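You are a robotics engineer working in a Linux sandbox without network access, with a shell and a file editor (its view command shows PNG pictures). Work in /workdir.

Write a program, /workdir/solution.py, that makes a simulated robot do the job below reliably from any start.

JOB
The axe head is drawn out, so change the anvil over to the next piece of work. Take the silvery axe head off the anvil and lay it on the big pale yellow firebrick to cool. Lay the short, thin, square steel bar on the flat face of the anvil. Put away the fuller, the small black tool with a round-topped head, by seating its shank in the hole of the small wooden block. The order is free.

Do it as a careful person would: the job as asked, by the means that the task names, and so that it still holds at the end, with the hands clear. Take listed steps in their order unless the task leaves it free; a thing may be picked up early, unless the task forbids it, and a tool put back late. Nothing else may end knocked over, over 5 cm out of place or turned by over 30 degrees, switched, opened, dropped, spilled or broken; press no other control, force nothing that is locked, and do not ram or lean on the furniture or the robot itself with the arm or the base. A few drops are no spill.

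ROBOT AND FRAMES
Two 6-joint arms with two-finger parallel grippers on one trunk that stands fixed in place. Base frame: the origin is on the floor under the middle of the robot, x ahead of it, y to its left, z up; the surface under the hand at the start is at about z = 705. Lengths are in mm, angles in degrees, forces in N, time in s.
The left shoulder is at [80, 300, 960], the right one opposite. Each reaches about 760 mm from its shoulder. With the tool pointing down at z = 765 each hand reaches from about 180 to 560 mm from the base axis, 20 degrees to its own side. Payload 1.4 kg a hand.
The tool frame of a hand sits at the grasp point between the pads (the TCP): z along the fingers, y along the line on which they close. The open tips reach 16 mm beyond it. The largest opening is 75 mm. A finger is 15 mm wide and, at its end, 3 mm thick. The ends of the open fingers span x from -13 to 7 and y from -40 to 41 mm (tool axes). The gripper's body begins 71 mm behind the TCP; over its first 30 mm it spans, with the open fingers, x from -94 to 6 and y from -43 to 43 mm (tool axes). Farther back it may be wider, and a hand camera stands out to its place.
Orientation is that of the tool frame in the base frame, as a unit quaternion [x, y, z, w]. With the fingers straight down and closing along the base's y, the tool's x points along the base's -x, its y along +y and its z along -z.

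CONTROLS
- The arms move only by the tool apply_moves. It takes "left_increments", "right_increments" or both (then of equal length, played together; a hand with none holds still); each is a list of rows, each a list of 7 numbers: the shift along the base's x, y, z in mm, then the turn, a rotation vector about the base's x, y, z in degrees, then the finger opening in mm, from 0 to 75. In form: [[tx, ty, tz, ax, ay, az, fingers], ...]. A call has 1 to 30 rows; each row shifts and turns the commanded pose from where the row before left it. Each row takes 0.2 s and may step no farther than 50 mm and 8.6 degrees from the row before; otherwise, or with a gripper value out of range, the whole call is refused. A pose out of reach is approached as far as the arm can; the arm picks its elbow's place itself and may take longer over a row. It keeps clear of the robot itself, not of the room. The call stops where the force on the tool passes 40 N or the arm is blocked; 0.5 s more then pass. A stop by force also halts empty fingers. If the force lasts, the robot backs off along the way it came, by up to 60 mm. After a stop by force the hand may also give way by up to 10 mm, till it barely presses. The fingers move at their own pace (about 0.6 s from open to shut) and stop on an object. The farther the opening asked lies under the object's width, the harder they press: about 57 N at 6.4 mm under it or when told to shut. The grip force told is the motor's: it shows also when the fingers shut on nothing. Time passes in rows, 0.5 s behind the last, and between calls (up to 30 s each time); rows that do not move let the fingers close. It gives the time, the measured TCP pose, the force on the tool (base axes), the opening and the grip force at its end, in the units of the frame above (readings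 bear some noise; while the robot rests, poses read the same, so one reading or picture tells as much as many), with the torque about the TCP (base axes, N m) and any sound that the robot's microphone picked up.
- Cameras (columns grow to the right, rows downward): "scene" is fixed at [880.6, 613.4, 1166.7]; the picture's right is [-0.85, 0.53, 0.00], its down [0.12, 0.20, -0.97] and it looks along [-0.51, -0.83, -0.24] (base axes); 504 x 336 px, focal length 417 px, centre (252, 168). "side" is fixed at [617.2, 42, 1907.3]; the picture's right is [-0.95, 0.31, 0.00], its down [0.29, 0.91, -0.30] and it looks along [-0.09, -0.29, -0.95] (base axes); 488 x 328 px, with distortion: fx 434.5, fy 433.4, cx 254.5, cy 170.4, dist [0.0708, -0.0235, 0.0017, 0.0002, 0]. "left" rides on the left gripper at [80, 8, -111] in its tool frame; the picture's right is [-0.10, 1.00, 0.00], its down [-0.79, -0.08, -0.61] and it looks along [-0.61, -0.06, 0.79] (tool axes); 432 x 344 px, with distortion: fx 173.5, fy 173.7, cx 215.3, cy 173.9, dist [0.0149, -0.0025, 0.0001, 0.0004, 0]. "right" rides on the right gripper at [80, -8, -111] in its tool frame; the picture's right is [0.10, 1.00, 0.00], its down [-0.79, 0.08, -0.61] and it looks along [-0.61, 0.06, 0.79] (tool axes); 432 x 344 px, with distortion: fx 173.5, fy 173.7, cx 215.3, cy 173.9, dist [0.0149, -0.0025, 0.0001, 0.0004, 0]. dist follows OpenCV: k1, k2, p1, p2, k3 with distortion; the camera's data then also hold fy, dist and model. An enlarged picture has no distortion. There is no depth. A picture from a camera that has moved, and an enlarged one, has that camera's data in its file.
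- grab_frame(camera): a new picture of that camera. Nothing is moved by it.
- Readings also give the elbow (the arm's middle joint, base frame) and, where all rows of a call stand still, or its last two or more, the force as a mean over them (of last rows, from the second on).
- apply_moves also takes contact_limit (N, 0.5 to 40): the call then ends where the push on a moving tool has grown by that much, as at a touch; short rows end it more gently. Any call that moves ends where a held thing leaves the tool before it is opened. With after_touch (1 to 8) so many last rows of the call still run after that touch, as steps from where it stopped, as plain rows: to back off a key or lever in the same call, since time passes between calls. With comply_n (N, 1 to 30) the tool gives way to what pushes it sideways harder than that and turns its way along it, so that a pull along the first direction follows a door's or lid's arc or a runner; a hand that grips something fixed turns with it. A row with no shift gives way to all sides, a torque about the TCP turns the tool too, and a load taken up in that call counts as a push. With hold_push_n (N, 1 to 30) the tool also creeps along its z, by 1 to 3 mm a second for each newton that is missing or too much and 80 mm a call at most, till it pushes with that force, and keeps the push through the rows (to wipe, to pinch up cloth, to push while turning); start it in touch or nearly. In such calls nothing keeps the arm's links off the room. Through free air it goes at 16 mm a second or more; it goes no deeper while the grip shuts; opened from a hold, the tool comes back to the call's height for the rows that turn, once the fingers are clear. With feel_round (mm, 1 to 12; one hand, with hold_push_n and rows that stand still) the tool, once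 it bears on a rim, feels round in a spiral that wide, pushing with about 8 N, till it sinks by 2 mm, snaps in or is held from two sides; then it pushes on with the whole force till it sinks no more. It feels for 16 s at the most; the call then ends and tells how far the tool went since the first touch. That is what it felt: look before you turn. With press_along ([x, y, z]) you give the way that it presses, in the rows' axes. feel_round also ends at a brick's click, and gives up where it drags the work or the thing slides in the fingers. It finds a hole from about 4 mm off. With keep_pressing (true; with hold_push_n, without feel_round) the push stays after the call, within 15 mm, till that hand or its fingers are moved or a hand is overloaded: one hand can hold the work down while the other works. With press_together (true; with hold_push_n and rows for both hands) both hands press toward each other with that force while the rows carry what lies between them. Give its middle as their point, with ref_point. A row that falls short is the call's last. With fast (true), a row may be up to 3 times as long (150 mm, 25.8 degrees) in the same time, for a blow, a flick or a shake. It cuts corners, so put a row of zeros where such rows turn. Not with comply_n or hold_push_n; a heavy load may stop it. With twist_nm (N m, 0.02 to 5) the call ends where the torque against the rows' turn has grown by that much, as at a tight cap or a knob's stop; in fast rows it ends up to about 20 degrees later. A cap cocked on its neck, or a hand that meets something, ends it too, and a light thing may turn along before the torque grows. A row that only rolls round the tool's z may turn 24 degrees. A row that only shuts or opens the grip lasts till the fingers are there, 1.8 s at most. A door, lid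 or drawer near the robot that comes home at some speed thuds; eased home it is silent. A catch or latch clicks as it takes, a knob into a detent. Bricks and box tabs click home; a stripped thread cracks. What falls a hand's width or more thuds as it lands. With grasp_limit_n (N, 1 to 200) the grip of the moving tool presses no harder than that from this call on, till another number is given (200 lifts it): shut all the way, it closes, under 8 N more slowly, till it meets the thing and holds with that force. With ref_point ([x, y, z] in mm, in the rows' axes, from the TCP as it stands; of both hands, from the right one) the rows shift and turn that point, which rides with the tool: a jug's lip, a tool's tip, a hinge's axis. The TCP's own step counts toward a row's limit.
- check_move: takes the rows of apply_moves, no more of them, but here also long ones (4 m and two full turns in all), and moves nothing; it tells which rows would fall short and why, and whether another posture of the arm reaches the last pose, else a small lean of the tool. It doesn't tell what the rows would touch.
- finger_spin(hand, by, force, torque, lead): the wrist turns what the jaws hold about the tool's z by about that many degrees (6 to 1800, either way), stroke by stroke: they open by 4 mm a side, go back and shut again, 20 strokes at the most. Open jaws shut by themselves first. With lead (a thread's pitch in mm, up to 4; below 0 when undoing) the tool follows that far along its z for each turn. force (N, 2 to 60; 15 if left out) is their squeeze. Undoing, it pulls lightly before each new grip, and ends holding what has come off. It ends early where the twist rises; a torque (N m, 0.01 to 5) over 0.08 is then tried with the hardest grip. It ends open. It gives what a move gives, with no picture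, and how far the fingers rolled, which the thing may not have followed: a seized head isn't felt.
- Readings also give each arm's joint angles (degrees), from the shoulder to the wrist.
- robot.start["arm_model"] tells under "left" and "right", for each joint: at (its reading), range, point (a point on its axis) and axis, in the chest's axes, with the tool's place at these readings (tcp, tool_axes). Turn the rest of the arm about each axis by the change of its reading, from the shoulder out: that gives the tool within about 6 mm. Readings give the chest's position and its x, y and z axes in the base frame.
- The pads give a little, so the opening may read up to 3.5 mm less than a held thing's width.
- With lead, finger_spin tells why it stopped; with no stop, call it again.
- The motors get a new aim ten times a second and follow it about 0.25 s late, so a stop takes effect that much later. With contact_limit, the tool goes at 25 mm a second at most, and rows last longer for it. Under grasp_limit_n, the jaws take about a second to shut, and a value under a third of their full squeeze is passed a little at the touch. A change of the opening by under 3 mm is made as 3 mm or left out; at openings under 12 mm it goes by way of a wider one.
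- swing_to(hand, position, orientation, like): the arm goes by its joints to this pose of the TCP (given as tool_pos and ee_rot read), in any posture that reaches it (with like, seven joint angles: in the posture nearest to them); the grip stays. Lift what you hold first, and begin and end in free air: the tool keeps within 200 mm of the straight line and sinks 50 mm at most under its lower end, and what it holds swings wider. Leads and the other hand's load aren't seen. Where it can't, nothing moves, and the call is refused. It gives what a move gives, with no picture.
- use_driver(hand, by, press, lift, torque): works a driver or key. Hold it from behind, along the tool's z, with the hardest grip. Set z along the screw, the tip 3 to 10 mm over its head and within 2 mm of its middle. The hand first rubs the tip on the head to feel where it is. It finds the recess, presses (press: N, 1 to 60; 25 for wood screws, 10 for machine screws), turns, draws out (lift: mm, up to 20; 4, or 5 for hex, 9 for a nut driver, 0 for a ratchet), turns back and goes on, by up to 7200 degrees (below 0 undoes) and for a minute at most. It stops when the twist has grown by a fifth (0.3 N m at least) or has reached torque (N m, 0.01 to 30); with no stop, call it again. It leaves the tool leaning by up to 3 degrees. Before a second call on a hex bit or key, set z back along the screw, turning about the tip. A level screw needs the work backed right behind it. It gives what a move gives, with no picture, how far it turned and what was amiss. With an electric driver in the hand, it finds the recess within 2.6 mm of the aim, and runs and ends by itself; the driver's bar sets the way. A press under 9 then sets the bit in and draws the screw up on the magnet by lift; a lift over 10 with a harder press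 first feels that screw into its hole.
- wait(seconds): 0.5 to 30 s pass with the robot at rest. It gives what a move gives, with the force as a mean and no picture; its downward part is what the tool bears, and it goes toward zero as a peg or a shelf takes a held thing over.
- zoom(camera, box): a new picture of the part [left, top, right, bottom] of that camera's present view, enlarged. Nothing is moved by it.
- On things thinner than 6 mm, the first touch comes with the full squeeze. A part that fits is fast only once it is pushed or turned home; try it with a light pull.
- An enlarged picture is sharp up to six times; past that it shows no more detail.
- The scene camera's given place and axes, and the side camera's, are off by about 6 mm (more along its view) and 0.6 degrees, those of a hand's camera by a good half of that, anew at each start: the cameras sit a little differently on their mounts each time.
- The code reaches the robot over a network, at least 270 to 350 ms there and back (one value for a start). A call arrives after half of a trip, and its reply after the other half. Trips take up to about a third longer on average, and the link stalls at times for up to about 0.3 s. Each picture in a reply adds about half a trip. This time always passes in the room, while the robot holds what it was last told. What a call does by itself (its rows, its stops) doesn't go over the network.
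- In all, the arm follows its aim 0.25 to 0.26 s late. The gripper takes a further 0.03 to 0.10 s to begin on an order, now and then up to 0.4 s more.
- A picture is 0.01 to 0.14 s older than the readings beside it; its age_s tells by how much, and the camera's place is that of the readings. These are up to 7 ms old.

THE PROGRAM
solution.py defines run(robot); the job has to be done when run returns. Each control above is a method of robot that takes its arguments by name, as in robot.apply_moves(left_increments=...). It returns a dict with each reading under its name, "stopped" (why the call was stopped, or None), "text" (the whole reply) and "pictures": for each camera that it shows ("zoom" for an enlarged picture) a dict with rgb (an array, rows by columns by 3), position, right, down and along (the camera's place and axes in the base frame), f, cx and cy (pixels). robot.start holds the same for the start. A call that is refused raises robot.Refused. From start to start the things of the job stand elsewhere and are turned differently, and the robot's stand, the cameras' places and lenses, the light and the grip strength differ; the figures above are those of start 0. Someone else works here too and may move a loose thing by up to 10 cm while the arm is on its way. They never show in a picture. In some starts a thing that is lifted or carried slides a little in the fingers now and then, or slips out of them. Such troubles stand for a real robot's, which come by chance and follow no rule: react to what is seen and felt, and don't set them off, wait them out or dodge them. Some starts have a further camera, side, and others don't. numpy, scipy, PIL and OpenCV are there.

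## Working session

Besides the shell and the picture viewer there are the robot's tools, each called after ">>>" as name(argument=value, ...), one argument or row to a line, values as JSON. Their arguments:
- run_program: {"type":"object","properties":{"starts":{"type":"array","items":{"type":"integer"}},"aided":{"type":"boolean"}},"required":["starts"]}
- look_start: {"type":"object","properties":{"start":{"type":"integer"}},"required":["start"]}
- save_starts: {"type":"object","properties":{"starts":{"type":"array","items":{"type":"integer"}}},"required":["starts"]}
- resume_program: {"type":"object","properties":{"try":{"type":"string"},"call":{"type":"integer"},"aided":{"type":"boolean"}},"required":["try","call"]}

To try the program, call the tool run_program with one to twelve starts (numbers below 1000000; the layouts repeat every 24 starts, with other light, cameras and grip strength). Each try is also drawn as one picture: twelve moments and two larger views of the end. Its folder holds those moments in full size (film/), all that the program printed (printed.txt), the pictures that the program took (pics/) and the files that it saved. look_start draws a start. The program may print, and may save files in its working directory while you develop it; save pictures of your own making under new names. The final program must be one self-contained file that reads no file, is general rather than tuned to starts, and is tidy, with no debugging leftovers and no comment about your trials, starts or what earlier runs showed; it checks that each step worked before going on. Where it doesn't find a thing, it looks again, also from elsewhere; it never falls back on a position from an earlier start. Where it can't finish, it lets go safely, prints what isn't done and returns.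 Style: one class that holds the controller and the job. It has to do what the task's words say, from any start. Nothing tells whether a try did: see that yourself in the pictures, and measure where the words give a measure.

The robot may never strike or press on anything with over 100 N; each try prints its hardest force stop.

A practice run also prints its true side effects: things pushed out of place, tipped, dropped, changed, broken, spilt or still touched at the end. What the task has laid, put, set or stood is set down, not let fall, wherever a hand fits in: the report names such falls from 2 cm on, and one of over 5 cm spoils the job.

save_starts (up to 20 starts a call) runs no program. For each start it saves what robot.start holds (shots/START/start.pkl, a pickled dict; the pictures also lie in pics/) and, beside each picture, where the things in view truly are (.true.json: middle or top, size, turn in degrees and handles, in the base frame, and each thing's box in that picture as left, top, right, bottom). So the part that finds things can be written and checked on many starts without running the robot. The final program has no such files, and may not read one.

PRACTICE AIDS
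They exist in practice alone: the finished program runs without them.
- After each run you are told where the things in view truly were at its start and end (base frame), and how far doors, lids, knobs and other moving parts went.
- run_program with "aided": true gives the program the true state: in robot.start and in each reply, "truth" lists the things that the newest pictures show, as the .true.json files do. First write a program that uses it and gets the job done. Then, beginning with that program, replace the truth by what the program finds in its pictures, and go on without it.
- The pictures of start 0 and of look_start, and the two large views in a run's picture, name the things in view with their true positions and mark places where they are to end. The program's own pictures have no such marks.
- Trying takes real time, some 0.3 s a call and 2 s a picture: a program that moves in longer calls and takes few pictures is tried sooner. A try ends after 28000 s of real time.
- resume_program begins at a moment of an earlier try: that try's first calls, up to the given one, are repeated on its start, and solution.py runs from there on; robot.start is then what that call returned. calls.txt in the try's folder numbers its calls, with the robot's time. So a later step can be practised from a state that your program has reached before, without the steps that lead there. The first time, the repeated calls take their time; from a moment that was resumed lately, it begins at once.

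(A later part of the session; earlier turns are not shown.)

```bash
cd /workdir && cat src/f_plan.py src/d_things.py dev.py
```

```text
# ---------------------------------------------------------------- room to move

def carve(views, things):
    """An upper bound on the height of whatever stands on the bench, from where bare wood is seen."""
    points = grid(MAP_LOW, MAP_HIGH, MAP_STEP)
    depths = []
    for view in views:
        bare = cv2.medianBlur(np.uint8(likeness(view, BARE_WOOD) > 0.45), 5)
        depth = np.float32(bare * 1e4)
        for thing in things:
            covered = cv2.dilate(shadow_of(view, thing.shape.body, thing.frame), np.ones((5, 5))) > bare
            depth[covered] = 1e4 if thing.shape.grips else np.linalg.norm(middle_of(thing) - view.pose[:3, 3])
        depths.append(depth * (view.clear > 0.9))
    heights = np.full(points.shape[:2], BENCH_Z + ANVIL_TOP - 20, np.float32)
    for level in np.arange(heights.max(), BENCH_Z, -10):
        for view, depth in zip(views, depths):
            spots = points + level * Z
            heights[sample(depth, project(view, spots)) > np.linalg.norm(spots - view.pose[:3, 3], axis=-1)] = level - 10
    return np.maximum(ndimage.grey_opening(heights, 2), BENCH_Z)


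def room_at(things, points):
    """How far points lie from the bench and from things on it."""
    room = points[..., 2] - BENCH_Z
    for thing in things:
        near = np.linalg.norm(points - middle_of(thing), axis=-1) < thing.shape.radius + 100
        local = (points[near] - thing.frame[:3, 3]) @ thing.frame[:3, :3]
        room[near] = np.minimum(room[near], depth_outside(thing.shape.body, local))
    return room


def clearance(heights, points):
    cells = np.clip(np.int32((points[..., :2] - MAP_LOW) / MAP_STEP + 0.5), 0, np.array(heights.shape) - 1)
    return points[..., 2] - heights[cells[..., 0], cells[..., 1]]


def middle_of(thing):
    return placed(thing.frame, thing.shape.middle)


def hand_points(tools, gap, shut):
    """Points that span the hand, with its camera and wrist, at tool poses; the first 48 are the fingers' ends."""
    parts = hand_solids(shut)[:2] + hand_solids(gap)
    points = np.concatenate([s.corners for s in parts] + [s.ends.mean(1) for s in parts[-2:]]
                            + [corners((70, 92), (-20, 20), (-122, -100)), corners((25, 45), [0], [-111]),
                               corners((-85, 0), (-45, 45), [-265])])
    return points @ np.swapaxes(tools[..., :3, :3], -1, -2) + tools[..., None, :3, 3]


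def joint_margins(arm, tools):
    q = backward(arm.actual, tools)
    return np.minimum(q - arm.limits[:, 0], arm.limits[:, 1] - q), q


def joints_for(arm, tools):
    """Joint angles for tool poses; where one is out of reach, the tool leans as little as it must."""
    sideways = unit(np.cross(tools[:, :3, 3] - arm.base, Z))
    leans = np.array(sorted(np.arange(-45, 61, 1.5), key=abs))[:, None, None] * sideways
    margins, q = joint_margins(arm, nudged(tools, np.concatenate([0 * leans, leans], -1)))
    return q[np.minimum(margins.min(-1), 0.5).argmax(0), np.arange(len(tools))]


def awkwardness(arm, tools, shape, things, heights):
    """What it costs to grasp or let go at tool poses; infinite where joints or things forbid it."""
    costs = np.full(tools.shape[:-2], np.inf)
    able = (tools[..., 2, 2] < -0.25) & (np.linalg.norm(tools[..., :3, 3] - arm.base, axis=-1) < 780)
    able &= placed(tools, arm.mount[:3, 3] - STAND_OFF * Z)[..., 0] > TRUNK_X
    for chunk in np.array_split(np.flatnonzero(able), able.sum() // 2000 + 1) if able.any() else ():
        some = tools.reshape(-1, 4, 4)[chunk]
        margins, q = joint_margins(arm, some)
        for other in (backed_off(some), pose(LIFT * Z) @ some):
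            margins = np.minimum(margins, joint_margins(arm, other)[0])
        keep = margins.min(1) > 2
        points, q = hand_points(some[keep], shape.opening, shape.widths.min()), q[keep]
        room = room_at(things, points)
        tip_room, room = room[:, :48].min(1), room[:, 48:].min(1)
        cost = np.exp(-margins[keep] / [6, 6, 5, 6, 12, 8]) @ [4, 4, 3, 4, 4, 4]
        cost += ((q[:, 4] - 90) / 70) ** 2 + (q[:, 5] / 130) ** 2 + 5 * np.exp(-np.maximum(room, 0) / 7)
        cost += np.clip(10 - clearance(heights, points[:, 48:]), 0, 40).max(1) / 8
        costs.flat[chunk[keep]] = np.where((tip_room > -2) & (room > 3), cost, np.inf)
    return costs


# ---------------------------------------------------------------- the things

def ring(outer, inner, heights):
    """Four convex parts between an outer and an inner quadrilateral."""
    return [solid([(*p, z) for p in (outer[i - 1], outer[i], inner[i - 1], inner[i]) for z in heights]) for i in range(4)]


def rectangle(x, y, middle=(0, 0)):
    return np.array([(-x, -y), (x, -y), (x, y), (-x, y)]) / 2 + middle


def fuller_parts():
    arc = [(11.4 * np.cos(a), 59.4 + 11.4 * np.sin(a)) for a in np.radians([31, 50, 70, 90])]
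    head = [(x, side * y, z) for x in (-21.7, 21.7) for side in (-1, 1) for y, z in [(20, 36.4), (20, 47.8)] + arc]
    return [solid(head), solid(corners((-8.85, 8.85), (-8.85, 8.85), (0, 36.4)))]


def axe_parts():
    """Slices from the bit to the poll; the origin is under the waist."""
    bit = corners([-81], [-43], (0.5, 4.5)) + corners([-93], [10], (0.5, 4.5))
    cuts = [bit] + [corners([x], ys, zs) for x, ys, zs in [
        (-60, (-35, 11), (0.5, 8)), (-25, (-20.5, 12), (0.5, 13)), (2, (-12.6, 15.6), (0.5, 17.8)),
        (22, (-15.2, 16.7), (-0.5, 18)), (45, (-21.4, 18.8), (-6, 20.5)), (70, (-20.4, 16.2), (-7.7, 21.4))]]
    return [solid(a + b) for a, b in zip(cuts, cuts[1:])]


def anvil_body():
    """The slab, horn, waist and foot under the face, whose middle is the origin."""
    waist = corners((-68, 55), (-38, 38), [-135])
    return [solid(corners((-190, 115), (-41, 39), (-22, -1)) + corners((-75, 115), (-41, 39), [-58])),
            solid(corners([115], (-34, 34), (-58, -14)) + corners([238], (-5, 5), (-30, -20))),
            solid(corners((-75, 70), (-41, 39), [-58]) + waist),
            solid(waist + corners((-110, 100), (-80, 80), (-190, -ANVIL_TOP)))]


def grasps_about(point, yaw, width, cost, backs):
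    """Tool poses that close along the thing's y turned by a yaw, from all round that axis: (pose, width, cost)."""
    square = pose(point, yaw * Z)
    return [(square @ spin(Y, angle) @ spin(Z, flip) @ pose(-back * Z), width, cost + back / 12)
            for angle, flip, back in product(range(0, 360, 5), (0, 180), backs)]


def kind(parts, piece, colour, **traits):
    """A thing's shape and colour, its grasps, and the ways it can rest on a floor at z = 0.

    A colour is the shaded and the lit one and their spread, each as lightness, redness and blueness against the bench.
    """
    shape = shape_from(parts, piece)
    vars(shape).update(dict(colour=np.array(colour), body=parts, rests=[(0, 0, 0)], period=180, bulk=0.9, grips=[]), **traits)
    shape.size = np.ptp(shape.corners, axis=0)
    shape.middle = shape.corners.min(0) + shape.size / 2
    shape.radius = max(np.linalg.norm(part.corners - shape.middle, axis=1).max() for part in shape.body)
    shape.rests = pose(turn=shape.rests)
    for rest in shape.rests:
        points = placed(rest, shape.corners)
        rest[:3, 3] = -(points.min(0) + points.max(0) * (X + Y)) / [2, 2, 1]
    if shape.grips:
        shape.grasps, shape.widths, shape.costs = map(np.array, zip(*(g for grip in shape.grips for g in grasps_about(*grip))))
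    return shape


BARE_WOOD = np.array([(-0.2, 0, 0), (0.1, 0, 0), (0.15, 0.045, 0.055)])
KINDS = dict(
    brick=kind([solid(corners((-115, 115), (-57, 57), (0, 64)))], 14,
               [(0.3, -0.02, -0.12), (0.7, -0.06, -0.05), (0.15, 0.05, 0.08)]),
    block=kind(ring(rectangle(80, 70), rectangle(21, 21), (0, BLOCK_TOP)), 7,
               [(-0.45, 0.1, -0.2), (0.35, 0.03, -0.1), (0.2, 0.05, 0.06)]),
    anvil=kind(ring([(-187, -39), (89, -33), (89, 37), (-187, 37)], rectangle(21, 20.5, (-94, 2)), (-0.8, 0)), 11,
               [(0.35, -0.13, 0.2), (0.6, -0.14, 0.2), (0.2, 0.06, 0.07)], period=360, body=anvil_body()),
    axe=kind(axe_parts(), 10, [(-0.3, -0.16, 0.19), (0.7, -0.16, 0.21), (0.3, 0.06, 0.07)], period=360,
             rests=[(0, -3, 0), (180, 0, 0)], kg=0.35, opening=75, grips=[((-10, -1, 14), 7, 30, 0, (0, 4))]),
    bar=kind([solid(corners((-85, 85), (-6, 6), (-6, 6)))], 8, [(-0.9, -0.1, 0.16), (-0.2, -0.18, 0.23), (0.22, 0.07, 0.1)],
             kg=0.19, opening=44, grips=[((0, 0, 11), 0, 12, 0, [0])]),
    fuller=kind(fuller_parts(), 7, [(-1.25, 0.06, -0.04), (-0.2, -0.05, 0.1), (0.15, 0.04, 0.05)], period=360, bulk=0.4,
                rests=[(0, 0, 0), (121.5, 0, 0), (90, 0, 0), (0, 90, 0), (73, 0, 0), (0, 70.6, 0)],
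                kg=0.48, opening=75, grips=[((0, 0, 54), 90, 43, 0, (0, 6)), ((0, 0, 44), 0, 40, 1, (0, 4))]))
SHAPES = KINDS


# ---- development tail
import pickle, time, copy
np.set_printoptions(precision=1, suppress=True, linewidth=200)
NAMES=dict(brick='yellow firebrick',block='hole in the wooden block',anvil='anvil face',bar='short square bar',fuller='bottom fuller',axe='axe head forging')
class Spy:
    def __init__(s, robot):
        s.r = robot; s.start = robot.start; s.Refused = robot.Refused; s.calls = []; s.t=0; s.truth = {t['name']: t for t in robot.start.get('truth', [])}; s.notes=[]
    def __getattr__(s, name):
        def call(**k):
            r = getattr(s.r, name)(**k)
            for t in r.get('truth', []): s.truth[t['name']] = t
            s.t=r.get('time_s',s.t)
            s.calls.append((name, k, {a: b for a, b in r.items() if a not in ('truth','pictures')}))
            if r.get('stopped') or 'out of reach' in r.get('text',''): m=f"   STOP {len(s.calls)} {(r['stopped'] or r['text'][r['text'].find('out of reach')+40:])[:90]!r}"; s.notes.append(m)
            return r
        return call
class Dev(AnvilChange):
    log=[]; lines=[]
    def report(s,what,thing,fit,views):
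        F=fit.frame; t=s.robot.truth.get(NAMES[thing.name]); c=placed(F,thing.shape.middle)
        m=f"{len(s.robot.calls):3d} t{s.robot.t:4.0f} {what:10s} {thing.name:6s} {c} yaw {np.degrees(np.arctan2(F[1,0],F[0,0])):.0f} tilt {np.degrees(np.arccos(np.clip(F[2,2],-1,1))):.0f} s {fit.score:.2f}"
        if t and views and 'centre' in t: m+=f"  err {c-t['centre']} true yaw {t['yaw']:.0f} tilt {t['tilt']}"
        if hasattr(fit,'change'): m+=f" ch {fit.change[:3,3]} {turn_between(np.eye(4),fit.change)}"
        if what=='laid' or what=='grasp': m+=f" gaps {[a.gap for a in s.arms]}"
        s.lines+=s.robot.notes; s.robot.notes.clear(); s.lines.append(m); s.log.append((what,thing.name,F.copy(),fit.score,list(views),dict(s.robot.truth),len(s.robot.calls),{k:copy.copy(t.frame) for k,t in s.things.items()}))
    def say(s,*a): s.lines.append(' '.join(map(str,a)))
    def dump(s):
        for e in s.log:
            for v in e[4]:
                for k in ('tone','marks','soft'): vars(v).pop(k,None)
                v.clear=np.uint8(v.clear); v.past_hand=np.uint8(v.past_hand)
        for a in s.arms: a.stations=a.survey=a.thing=None
        pickle.dump(dict(log=s.log,calls=s.robot.calls,arms=s.arms,unknown=s.unknown),open('log.pkl','wb')); open('lines.txt','w').write('\n'.join(s.lines+s.robot.notes)+'\n')
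def run(robot):
    job=Dev(Spy(robot)); t=time.process_time()
    try: job.run()
    finally: job.say('errors',[a.error[[3,4,5,12,13,14]] for a in job.arms]); job.dump(); print('calls',len(job.robot.calls),'stops',sum('STOP' in l for l in job.lines),'cpu',round(time.process_time()-t))
```

```bash
cd /workdir && sed -n 1,280p src/g_job.py
```

```text
# ---------------------------------------------------------------- the controller and the job

class AnvilChange:
    def __init__(self, robot):
        self.robot = robot
        self.arms = [arm_from(robot.start, hand) for hand in ("right", "left")]
        self.note(robot.start)
        for arm in self.arms:
            arm.error, arm.stations, arm.survey = ERROR_GUESS.copy(), [], []
            arm.pairs, arm.links = np.zeros((0, 2, 3)), np.zeros((0, 2), int)
            arm.actual, arm.aim, arm.opening, arm.load, arm.thing = corrected(arm), arm.read, 75.0, 0.0, None
            arm.picture = robot.start["pictures"][arm.name]
            arm.mount = inverse(arm.read) @ reported_camera(arm.picture)
            arm.bench, arm.parked, arm.adrift = None, True, False
        self.things = {name: Record(name=name, shape=shape, frame=None, touched=False, misses=[]) for name, shape in KINDS.items()}
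        self.brick, self.block, self.anvil, self.axe, self.bar, self.fuller = self.things.values()
        self.unknown = None

    def others(self, thing=None):
        """The things that rest in known places, but for one."""
        return [t for t in self.things.values() if t is not thing and t.frame is not None]

    # ------------------------------------------------------------ moving

    def note(self, reply):
        for arm in self.arms:
            arm.q = np.array(reply[arm.name + "_joint angles"])[JOINTS]
            arm.read = forward(arm, arm.q)[0]
            arm.gap = reply[arm.name + "_finger_gap"]

    def joints(self, arm):
        """The joint angles as they are, for the calibrated arm."""
        return arm.q + sag(arm, arm.q, arm.load)

    def tool(self, arm):
        return forward(arm.actual, self.joints(arm))[0]

    def send(self, arm, aims, rest=1, **options):
        """Play commanded poses, one to a row, and rest; tells whether they ran to the end."""
        rows = []
        for aim in aims:
            for step in between(arm.aim, aim, 48, 8.4):
                rows.append([*(step - arm.aim)[:3, 3], *turn_between(arm.aim, step), arm.opening])
                arm.aim = step
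        rows = np.array(rows + [[0] * 6 + [arm.opening]] * rest, float).tolist()
        for first in range(0, len(rows), 30):
            reply = self.robot.apply_moves(**{arm.name + "_increments": rows[first:first + 30]}, **options)
            self.note(reply)
            if reply["stopped"] or "out of reach" in reply["text"]:
                arm.aim, arm.adrift = arm.read, True
                if "robot's body" in reply["text"]:
                    self.robot.apply_moves(**{arm.name + "_increments": [[8, 0, 8, 0, 0, 0, arm.opening]] * 3})
                    arm.aim = pose((24, 0, 24)) @ arm.aim
                self.note(self.robot.wait(seconds=1))
                return False
        return True

    def follow(self, arm, knots, pace, shake=False, load=None):
        """Move through joint angles at about a pace (mm a row), easing in and out.

        The commands make up for the load, which may change on the way.  A small shake that dies
        away at the end frees the joints from their friction.
        """
        knots = np.array([self.joints(arm), *knots])
        marks = np.cumsum([0, *np.linalg.norm(np.diff(knots, axis=0) * JOINT_LEVER, axis=1) + 1e-6])
        count = int(marks[-1] / pace * 1.4) + (2 if load is None else 6)
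        swing = np.concatenate([np.full(count, 1.9), np.linspace(2.3, 0.3, 15), [0]]) if shake else np.zeros(count)
        share = (1 - np.cos(np.pi * np.minimum(np.arange(1, len(swing) + 1) / count, 1))) / 2
        path = np.column_stack([np.interp(share * marks[-1], marks, joint) for joint in knots.T])
        loads = np.interp(share, (0, 1), (arm.load, arm.load if load is None else load))
        droop = JOINT_GIVE * (gravity_torques(arm, path, loads) - gravity_torques(arm, path, 0.0))
        path += np.outer(swing * (-1) ** np.arange(len(swing)), FRICTION_LAG) - droop - sag(arm, path, loads)
        arm.load = loads[-1]
        return self.send(arm, forward(arm, np.clip(path, *(arm.limits + [0.5, -0.5]).T))[0])

    def line(self, arm, start, goal):
        return joints_for(arm, between(start, goal, 10, 3))

    def slide(self, arm, goal, pace=8.0, **options):
        return self.follow(arm, self.line(arm, self.tool(arm), goal), pace, **options)

    def settle(self, arm, goal, within):
        """Bring the tool to a pose in free air; what it still misses by is put down to the command."""
        goal = forward(arm.actual, joints_for(arm, goal[None])[0])[0]
        for _ in range(5):
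            if not self.slide(arm, goal, shake=True):
                return False
            miss = np.concatenate([(self.tool(arm) - goal)[:3, 3], turn_between(goal, self.tool(arm))])
            arm.aim, arm.adrift = nudged(arm.aim, np.clip(miss, -15, 15) * (0.9 if arm.adrift else 0.7)), False
            if np.linalg.norm(miss / [1, 1, 1, 2, 2, 2]) < within:
                break
        return True

    def leeway(self, arm, tools):
        """How near the hand, and what it holds, would come to anything at tool poses."""
        points = hand_points(tools, max(arm.gap, arm.opening), arm.gap)
        if arm.thing:
            points = np.concatenate([points, placed(tools[:, None] @ arm.held, arm.thing.shape.corners)], axis=1)
        return np.minimum(room_at(self.others(), points), clearance(self.unknown, points)).min(1)

    def travel(self, arm, goal):
        """Go to a pose by the lowest way that clears everything: up, across and down."""
        for other in self.arms:
            if other is not arm and not other.parked:
                self.park(other)
        here, arm.parked, ways = self.tool(arm), False, []
        for level in BENCH_Z + np.arange(60 if self.unknown is not None else 310, 361, 25):
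            up, over = (pose(max(level - p[2, 3], 0) * Z) @ p for p in (here, goal))
            cruise = np.linspace(*joints_for(arm, np.array([up, over])), 25)
            ways.append((np.inf if self.unknown is None else self.leeway(arm, forward(arm.actual, cruise)[0]).min(), up, cruise, over))
            if ways[-1][0] > 30:
                break
        _, up, cruise, over = max(ways, key=lambda way: way[0])
        if arm.adrift and not (self.slide(arm, up, 20) and self.settle(arm, up, 4)):
            return False
        knots = [*self.line(arm, self.tool(arm), up), *cruise, *self.line(arm, over, goal)]
        return self.follow(arm, knots, 25 if arm.thing else 40)

    def perch(self, arm, heading, radius, height, lean, roll=0):
        """A pose high over the bench; heading and roll count toward the robot's middle."""
        inward = -np.sign(arm.base[1])
        place = arm.base * (X + Y) + turned(spin(Z, heading * inward), radius * X) + (BENCH_Z + height) * Z
        return hand_pose(place, heading * inward, lean, roll * inward)

    def park(self, arm):
        self.travel(arm, self.perch(arm, -15, 300, 350, 10))
        arm.parked = True

    def fingers(self, arm, opening):
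        arm.opening = opening
        self.send(arm, [], rest=4)

    # ------------------------------------------------------------ looking

    def camera(self, arm, mount):
        return self.tool(arm) @ mount @ pose(arm.error[12:15], arm.error[15:])

    def carried(self, arm):
        """The pose of the held thing."""
        return self.tool(arm) @ arm.held

    def look(self, arm, at=None, width=None):
        """A view from the arm at rest, enlarged to show a width around a place if one is given."""
        for _ in range(4):
            if at is None:
                reply = self.robot.grab_frame(camera=arm.name)
            else:
                wide = view_from(arm.picture, self.camera(arm, arm.mount))
                size = np.array(wide.rgb.shape[1::-1])
                half = size / 2 * np.clip(width * wide.f / max(placed(inverse(wide.pose), at)[2], 50) / size[1], 1 / 6, 1)
                middle = np.clip(project(wide, at), half, size - half)
                reply = self.robot.zoom(camera=arm.name, box=[int(v) for v in (*(middle - half), *(middle + half))])
            picture, = reply["pictures"].values()
            if np.linalg.norm(placed(arm.read, arm.mount[:3, 3]) - picture["position"]) < 1.5:
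                break
            self.note(self.robot.wait(seconds=0.6))
        mount = inverse(arm.read) @ reported_camera(picture)
        view = view_from(picture, self.camera(arm, mount))
        view.clear = view.past_hand = clear_of(view, hand_solids(arm.gap), self.tool(arm))
        if arm.thing:
            view.clear = view.clear * clear_of(view, arm.thing.shape.body, self.carried(arm))
        view.bench, view.q, view.mount, view.load = arm.bench, arm.q, mount, arm.load
        return view

    def link(self, arm, view, gate):
        """Add a view to those that calibrate the arm."""
        view.rays, view.marks = find_features(view)
        view.slack = np.zeros(6)
        for index, other in enumerate(arm.stations):
            pairs = match_features(other, view, gate)
            arm.pairs = np.concatenate([arm.pairs, pairs])
            arm.links = np.concatenate([arm.links, np.tile([index, len(arm.stations)], (len(pairs), 1))])
        arm.stations.append(view)
        return view

    def survey(self, arm):
        """Look over the bench from above, and calibrate the arm on what is seen."""
        arm.survey = []
        for stand in SURVEY:
            self.travel(arm, self.perch(arm, *stand))
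            arm.survey.append(self.link(arm, self.look(arm), 0.1 if arm.bench is None else 0.02))
        calibrate(arm, (0.04, 0.02, 0.01, 0.006, 0.004, 0.003, 0.002, 0.002, 0.0015, 0.0015))
        arm.bench = bench_tone(arm.survey)
        for view in arm.survey:
            view.bench = arm.bench

    def inspect(self, arm, place, width):
        """Enlarged views of a place from two sides."""
        if not arm.survey:
            self.survey(arm)
        bearing = angle_about(Z, X, place - arm.base) * -np.sign(arm.base[1])
        for side in (-9, 9):
            stands = np.array([self.perch(arm, np.clip(bearing + side, -35, 70), *stand)
                               for stand in product(range(280, 500, 25), (270, 320), range(0, 60, 5))])
            local = placed(inverse(stands @ arm.mount), place)
            costs = np.abs(local[:, 1] / np.maximum(local[:, 2], 1) + 0.35) + np.abs(np.linalg.norm(local, axis=1) - 300) / 400
            costs += 9 * (joint_margins(arm, stands)[0].min(1) < 4) + 9 * (self.leeway(arm, stands) < 45)
            self.travel(arm, stands[costs.argmin()])
            view = self.link(arm, self.look(arm, place, width), 0.015)
            calibrate(arm, (0.004, 0.002, 0.0015))
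            yield view

    # ------------------------------------------------------------ finding

    def in_reach(self, points):
        distance = np.min([np.linalg.norm(points - arm.base, axis=-1) for arm in self.arms], axis=0)
        return (distance < 760) & (np.linalg.norm(points[..., :2], axis=-1) > 200)

    def floors(self, thing, near):
        """Where a thing may rest, around a place or anywhere in reach: level grids, their masks and its rests there."""
        points = grid(MAP_LOW, MAP_HIGH, 4.0) if near is None else grid(near - 240, near + 240, 4.0)
        allowed = self.in_reach(points + BENCH_Z * Z) & (near is None or np.linalg.norm((points - near)[..., :2], axis=-1) < 170)
        floors = []
        if thing.touched or thing is not self.axe or near is not None:
            floors.append((points + (BENCH_Z + (ANVIL_TOP if thing is self.anvil else 0)) * Z, allowed, thing.shape.rests, []))
        for stand in (self.brick, self.anvil) if thing.touched else ():
            top = placed(stand.frame, stand.shape.middle + stand.shape.size[2] / 2 * Z)
            outside = np.abs(placed(inverse(stand.frame), points) - stand.shape.middle) - stand.shape.size / 2
            floors.append((points + top[2] * Z, allowed & (outside[..., :2].max(-1) < 30), thing.shape.rests, []))
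        if thing is self.axe:  # it has the anvil's colour, and its eye may hang over the edge
            places = [(placed(self.anvil.frame, (x, y, 0)), 0) for x in range(-160, 90, 55) for y in (-25, 25)]
            floors.append((points + places[0][0][2] * Z, allowed, [pose(-thing.shape.middle * (X + Y))], places))
        floors = [(points, allowed & (room_at(self.others(thing), points + 6 * Z) > 0), *more) for points, allowed, *more in floors]
        return [floor for floor in floors if floor[1].any()]

    def sightings(self, thing, views, near=None):
        """Fits of a thing to some views, the best first."""
        fits = search(thing.shape, views, self.floors(thing, near), self.others(thing), 4)
        if near is not None and thing.frame is not None:
            fits.append(best_fit(thing.shape, [(thing.frame, 1.05)], views, shifts_within(12), RESTING, self.others(thing)))
        for fit in fits:
            fit.middle = placed(fit.frame, thing.shape.middle)
            if thing is self.axe and fit.middle[2] > BENCH_Z + 150 and abs(fit.frame[:3, 0] @ self.anvil.frame[:3, 0]) > 0.9:
                fit.score *= 0.7  # the anvil's own edges look like an axe head that lies along it
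        fits = [fit for fit in fits if self.in_reach(fit.middle) and room_at(self.others(thing), fit.middle[None])[0] > -6]
        return sorted(fits, key=lambda fit: np.linalg.norm(fit.middle - views[0].pose[:3, 3]) / 5000 - fit.score)

    def guesses(self, thing, arms):
        """Places to look for a thing: where it was, then where the surveys show something like it."""
        if thing.frame is not None:
            yield middle_of(thing)
        for arm, afresh in product(arms, (False, True)):
            if afresh:
                self.survey(arm)
            if afresh or arm.survey and not thing.touched:
                yield from (fit.middle for fit in self.sightings(thing, arm.survey)[:3] if fit.score > 0.6 * SURE)

    def find(self, thing, arms):
        """Look closely for a thing with any of some arms; tells whether it was found."""
        best = Record(score=0)
        for place in self.guesses(thing, arms):
            arm = min(arms, key=lambda arm: np.linalg.norm(place - arm.base) + 300 * (not arm.survey) + 100 * arm.parked)
            views = list(self.inspect(arm, place, 330))
            fits = self.sightings(thing, views, place)
            for fit in fits[:2]: self.report("find", thing, fit, views)
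            best = max([best, *fits], key=lambda fit: fit.score)
            if best.score > SURE + 0.04:
                break
        if best.score < SURE - 0.04:
            return False
        sunk = -room_at(self.others(thing), placed(best.frame, thing.shape.corners)).min()
        thing.frame = pose(np.clip(sunk, 0, 10) * Z) @ best.frame
        return True

    def find_stands(self):
        """Survey till the brick, the block and the anvil are found, and map the bench."""
        stands = (self.brick, self.block, self.anvil)
        for arm in self.arms * 2:
            self.survey(arm)
            for thing in self.things.values():
                if thing.frame is None and (thing in stands or all(t.frame is not None for t in stands)):
                    fits = self.sightings(thing, arm.survey)
                    for fit in fits[:1]: self.report("survey", thing, fit, arm.survey)
                    if fits and fits[0].score > SURE * (1 if thing in stands else 0.75):
                        thing.frame = fits[0].frame
            if all(t.frame is not None for t in stands):
                self.unknown = carve([view for arm in self.arms for view in arm.survey], self.others())
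                return True
```

```bash
cd /workdir && sed -n 280,540p src/g_job.py
```

```text
                return True
        return False

    def recognise(self, thing, view, reach):
        """Fit a thing to a close view, within a reach of where it is thought to be; tells whether it is there."""
        spread = np.array([reach, reach, reach, 0.3, 0.3, reach]) / 3
        fit = best_fit(thing.shape, [(thing.frame, 1)], [view], shifts_across(view, reach), spread, self.others(thing))
        self.report("recognise", thing, fit, [view])
        if fit.score > SURE:
            thing.frame = fit.frame
        return fit.score > SURE

    def refit_held(self, arm, view=None):
        """Measure how the thing sits in the fingers."""
        shape = arm.thing.shape
        view = view or self.look(arm, placed(self.carried(arm), shape.middle), shape.size.max() + 60)
        in_hand = Record(**{**vars(view), "pose": inverse(self.tool(arm)) @ view.pose, "clear": view.past_hand})
        guesses = [(spin(Y, turn) @ arm.held, 1 - abs(turn) / 300) for turn in range(-80, 81, 8)]
        fit = best_fit(shape, guesses, [in_hand], shifts_across(in_hand, 12) * (X + Z), IN_HAND)
        self.report("held", arm.thing, Record(frame=self.tool(arm) @ fit.frame, score=fit.score, change=fit.frame @ inverse(arm.held)), [view])
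        if fit.score > SURE:
            arm.held = fit.frame

    # ------------------------------------------------------------ planning

    def goals(self, thing):
        """The poses in which a thing may be let go for good, and what each costs."""
        if thing is self.axe:
            top = self.brick.frame @ pose(self.brick.shape.size[2] * Z)
            goals = [(top @ spin(Z, yaw + end) @ pose(along * X) @ rest, abs(yaw) / 15 + abs(along) / 25)
                     for end, yaw, along, rest in product((0, 180), range(-20, 21, 10), (-24, -12, 0, 12, 24), thing.shape.rests)]
        elif thing is self.bar:
            goals = [(self.anvil.frame @ pose(across * Y + (6 + 38 * np.tan(np.radians(abs(tilt)))) * Z, yaw * Z) @ spin(Y, tilt),
                      (tilt / 7) ** 2 / 2 + abs(across) / 12)
                     for yaw, tilt, across in product(range(0, 360, 10), range(-15, 16, 3), (-10, 0, 10))]
        else:
            goals = [(self.block.frame @ pose((BLOCK_TOP - SHANK + short) * Z, yaw * Z), short / 8)
                     for yaw, short in product(range(0, 360, 90), (0, 4, 8, 12))]
        return map(np.array, zip(*goals))

    def stops(self, thing):
        """Poses on free spots of the bench where a thing may be laid down for a new grip, and their costs."""
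        points = grid(MAP_LOW, MAP_HIGH, MAP_STEP, BENCH_Z)
        free = (room_at(self.others(thing), points + 10 * Z) > 8) & (self.unknown < BENCH_Z + 12)
        room = np.minimum(ndimage.distance_transform_edt(free) * MAP_STEP, 80 + thing.shape.size[0] / 2)
        spots = [points.reshape(-1, 3)[np.argmax(4 * room - np.linalg.norm(points - [x, y, BENCH_Z], axis=-1))]
                 for x, y in ((400, 0), (380, -150))]
        rests = thing.shape.rests[:4]
        stops = [(pose(spot, yaw * Z) @ rest @ spin(Z, flip), 2.0 * (thing is self.fuller and i == 0))
                 for spot, yaw, (i, rest), flip in product(spots, range(0, 360, 30), enumerate(rests), (0, 180))]
        return map(np.array, zip(*stops))

    def goal_costs(self, arm, thing, grasps):
        """The goals, and what each costs with each grasp; the fuller's shank has to be seen well from above."""
        goals, extras = self.goals(thing)
        costs = extras[:, None] + self.strain(arm, thing, goals[:, None] @ grasps)
        if thing is self.fuller:
            elevation = np.degrees(np.arcsin(unit(placed(grasps, arm.mount[:3, 3]))[:, 2]))
            costs += np.minimum(((elevation - 48) / 20) ** 2, 6)
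        return goals, costs

    def strain(self, arm, thing, tools):
        return awkwardness(arm, tools, thing.shape, self.others(thing), self.unknown)

    def plan(self, thing):
        """The arm and grasp of the cheapest way to a goal, and what the way on from each stop costs."""
        shape, (stops, extras) = thing.shape, self.stops(thing)
        effort = REGRASP + shape.costs + np.array([[0 if arm.survey else 2] for arm in self.arms])
        tools = thing.frame @ shape.grasps
        picks = effort + [self.strain(arm, thing, tools) for arm in self.arms]
        for arm, missed in thing.misses:
            apart = np.linalg.norm(turn_between(missed, tools), axis=1) + np.linalg.norm((tools - missed)[:, :3, 3], axis=1) / 2
            picks[int(arm is self.arms[1])] += 3 * np.exp(-(apart / 20) ** 2)
        direct = best = np.array([self.goal_costs(arm, thing, shape.grasps)[1].min(0) for arm in self.arms])
        onward = np.full(len(stops), np.inf)
        if (picks + direct).min() > 2 * REGRASP + 2:
            via = np.array([self.strain(arm, thing, stops[:, None] @ shape.grasps) for arm in self.arms])
            for _ in range(3):
                onward = extras + (via + (effort + best)[:, None]).min((0, 2))
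                best = np.minimum(direct, (via + onward[:, None]).min(1))
        hand, grasp = np.unravel_index((picks + best).argmin(), picks.shape)
        if np.isinf((picks + best)[hand, grasp]):
            return None
        return Record(arm=self.arms[hand], grasp=shape.grasps[grasp], width=shape.widths[grasp], cost=(picks + best).min(),
                      stops=stops, onward=np.minimum(onward, 50 + extras))

    def destination(self, step, aside):
        """The cheapest pose in which the held thing can be let go, and whether that is a goal or a stop."""
        arm, grasp = step.arm, inverse(step.arm.held)
        goals, costs = self.goal_costs(arm, arm.thing, grasp[None])
        frames = np.concatenate([goals, step.stops])
        costs = np.concatenate([costs[:, 0] + 100 * aside, step.onward + self.strain(arm, arm.thing, step.stops @ grasp)])
        costs += np.linalg.norm(turn_between(self.carried(arm), frames), axis=1) / 90
        costs += np.linalg.norm((self.carried(arm) - frames)[:, :2, 3], axis=1) / 400
        self.report("goal", arm.thing, Record(frame=frames[costs.argmin()], score=costs.min()), [])
        return frames[costs.argmin()], costs.argmin() < len(goals)

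    # ------------------------------------------------------------ handling

    def let_go(self, arm, opening):
        """Open the fingers without a jerk and draw them back."""
        arm.thing, arm.load = None, 0.0
        self.slide(arm, self.tool(arm))
        self.fingers(arm, opening)
        self.slide(arm, backed_off(self.tool(arm)), 10)

    def pick(self, thing, step, trusted):
        """Grasp and lift a thing that a close look shows, or that is trusted to be there."""
        arm, shape = step.arm, thing.shape
        if not arm.survey:
            self.survey(arm)
        arm.opening, stand_off = shape.opening, backed_off(thing.frame @ step.grasp)
        if not (self.travel(arm, stand_off) and self.settle(arm, stand_off, 4)):
            return
        if not (self.recognise(thing, self.look(arm, middle_of(thing), shape.size.max() + 70), 12) or trusted):
            return
        grasp, thing.touched = thing.frame @ step.grasp, True
        self.slide(arm, grasp @ pose(-22 * Z))
        self.slide(arm, pose(-6 * (thing is self.bar) * Z) @ grasp, shake=True)
        self.report("grasp", thing, Record(frame=self.tool(arm) @ inverse(step.grasp), score=0), [])
        arm.held = inverse(step.grasp)
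        arm.held[[0, 2], 3] = (inverse(self.tool(arm)) @ thing.frame)[[0, 2], 3]
        self.fingers(arm, 0)
        if abs(arm.gap - step.width) > 0.3 * step.width + 2:
            return self.let_go(arm, shape.opening)
        arm.thing, thing.frame = thing, None
        self.slide(arm, self.tool(arm), load=shape.kg)
        self.slide(arm, pose(LIFT * Z) @ self.tool(arm), 6)

    def holds(self, arm):
        """Whether the thing is still in the hand; one that has slipped out is thought to lie below it."""
        thing = arm.thing
        if thing and arm.gap < 4:
            thing.frame, drops = self.carried(arm), np.arange(0, 500, 5)[:, None] * Z
            thing.frame[:3, 3] -= drops[np.argmax(room_at(self.others(thing), middle_of(thing) - drops) < 15)]
            self.let_go(arm, thing.shape.opening)
        return arm.thing is not None

    def carry(self, arm, frame, within=None):
        """Bring the held thing to a pose in free air; tells whether it got there."""
        goal = frame @ inverse(arm.held)
        return self.travel(arm, goal) and (within is None or self.settle(arm, goal, within)) and arm.gap >= 4

    def put(self, step):
        """Set the held thing down at a goal, or else at a stop, and let it go."""
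        arm, thing = step.arm, step.arm.thing
        stand = {"axe": self.brick, "fuller": self.block}.get(thing.name)
        for attempt in range(7):
            if not self.holds(arm):
                return
            self.refit_held(arm)
            goal, final = self.destination(step, attempt > 3)
            if not self.carry(arm, pose(OVERLOOK * Z) @ goal):
                continue
            if final and stand and not self.recognise(stand, self.look(arm, middle_of(stand), stand.shape.size[0] + 90), 12):
                self.find(stand, [arm])
                if attempt < 2:
                    continue
            self.refit_held(arm)
            goal, final = self.destination(step, attempt > 3)
            if (self.seat if final and thing is self.fuller else self.lay)(arm, goal):
                break
        if self.holds(arm):
            self.slide(arm, pose(-6 * Z) @ self.tool(arm), 3, load=0.0)
            thing.frame = self.carried(arm)
            self.report("laid", thing, Record(frame=thing.frame, score=0), [])
            self.let_go(arm, thing.shape.opening)

    def lay(self, arm, goal):
        """Lower the held thing till the arm is felt to stay behind; tells whether it rests."""
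        if self.carry(arm, pose(22 * Z) @ goal, 3):
            for depth in range(8, 60, 8):
                aim = pose(-depth * Z) @ goal @ inverse(arm.held)
                moved = self.slide(arm, aim, 3, shake=True)
                self.say("   lag", depth, (self.tool(arm) - aim)[:3, 3])
                if not moved or (self.tool(arm) - aim)[2, 3] > 4:
                    return True
        return False

    def sight_shank(self, arm):
        """Where the end of the fuller's shank is seen to be, from the mouth of the block's hole."""
        view = self.look(arm, placed(self.block.frame, (BLOCK_TOP + 10) * Z), 130)
        self.refit_held(arm, view)
        view.clear = view.past_hand * clear_of(view, self.fuller.shape.body, self.carried(arm))
        self.recognise(self.block, view, 4)
        return self.carried(arm)[:3, 3] - placed(self.block.frame, BLOCK_TOP * Z)

    def seat(self, arm, goal):
        """Line the shank up with the hole by sight and lower it in; tells whether it went in.

        Pressed on the rim, the shank slides outward from the shoulder, so it comes down a little short of the hole.
        """
        seated = inverse(self.block.frame) @ goal
        outward = unit((goal[:3, 3] - arm.base) * (X + Y))
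        axes = np.array([outward, np.cross(Z, outward), Z])

        def tool_for(end):
            return pose(end @ axes + (BLOCK_TOP - seated[2, 3]) * Z) @ self.block.frame @ seated @ inverse(arm.held)

        if not self.carry(arm, tool_for([-4, 0, 13]) @ arm.held, 3):
            return False
        for short, aside in ((4, 0), (6, 0), (4, 1.6), (4, -1.6), (7, 3.2), (7, -3.2)):
            for _ in range(4):
                end = axes @ self.sight_shank(arm)
                self.say("   end", end)
                if (np.abs(end - [-short, aside, 5]) < [1.6, 0.8, 3.5]).all():
                    break
                if not self.settle(arm, tool_for([-short, aside, 6]), 0.8):
                    return False
            if not self.slide(arm, tool_for([-2, aside, -14]), 1.5, shake=True):
                return False
            self.say("   depth", axes @ (self.tool(arm) - tool_for([0, 0, 0]))[:3, 3])
            if self.tool(arm)[2, 3] < tool_for([0, 0, -7])[2, 3]:
                self.slide(arm, tool_for([0, 0, seated[2, 3] - BLOCK_TOP]), 4, shake=True)
                self.say("   seated", axes @ (self.tool(arm) - tool_for([0, 0, 0]))[:3, 3])
                return True
            self.slide(arm, pose(12 * Z) @ self.tool(arm), 4)
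        return False

    # ------------------------------------------------------------ the job

    def in_place(self, thing):
        if thing is self.fuller:
            seat = placed(inverse(self.block.frame), thing.frame[:3, 3]) - (BLOCK_TOP - SHANK) * Z
            return np.abs(seat).max() < 9 and thing.frame[2, 2] > 0.98
        stand, leeway = (self.brick, (45, 25)) if thing is self.axe else (self.anvil, (55, 22))
        local = placed(inverse(stand.frame), middle_of(thing))
        return (np.abs(local[:2]) < leeway).all() and 0 < local[2] - stand.shape.corners[:, 2].max() < 25

    def shift(self, thing):
        """Bring a thing to its place; tells whether it is seen there."""
        before = None
        for _ in range(16):
            if not self.find(thing, self.arms):
                return False
            if self.in_place(thing):
                return True
            step = self.plan(thing)
            if step is None:
                return False
            self.report("plan " + step.arm.name, thing, Record(frame=thing.frame @ step.grasp, score=step.cost), [])
            trusted, before = before is not None and np.linalg.norm(middle_of(thing) - before) < 10, middle_of(thing)
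            tool = thing.frame @ step.grasp
            self.pick(thing, step, trusted)
            if self.holds(step.arm):
                self.put(step)
            else:
                thing.misses.append((step.arm, tool))
        return False

    def run(self):
        if self.find_stands():
            for thing in (self.axe, self.bar, self.fuller):
                print(thing.name, self.shift(thing))
        for arm in self.arms:
            if not arm.parked:
                self.park(arm)
```

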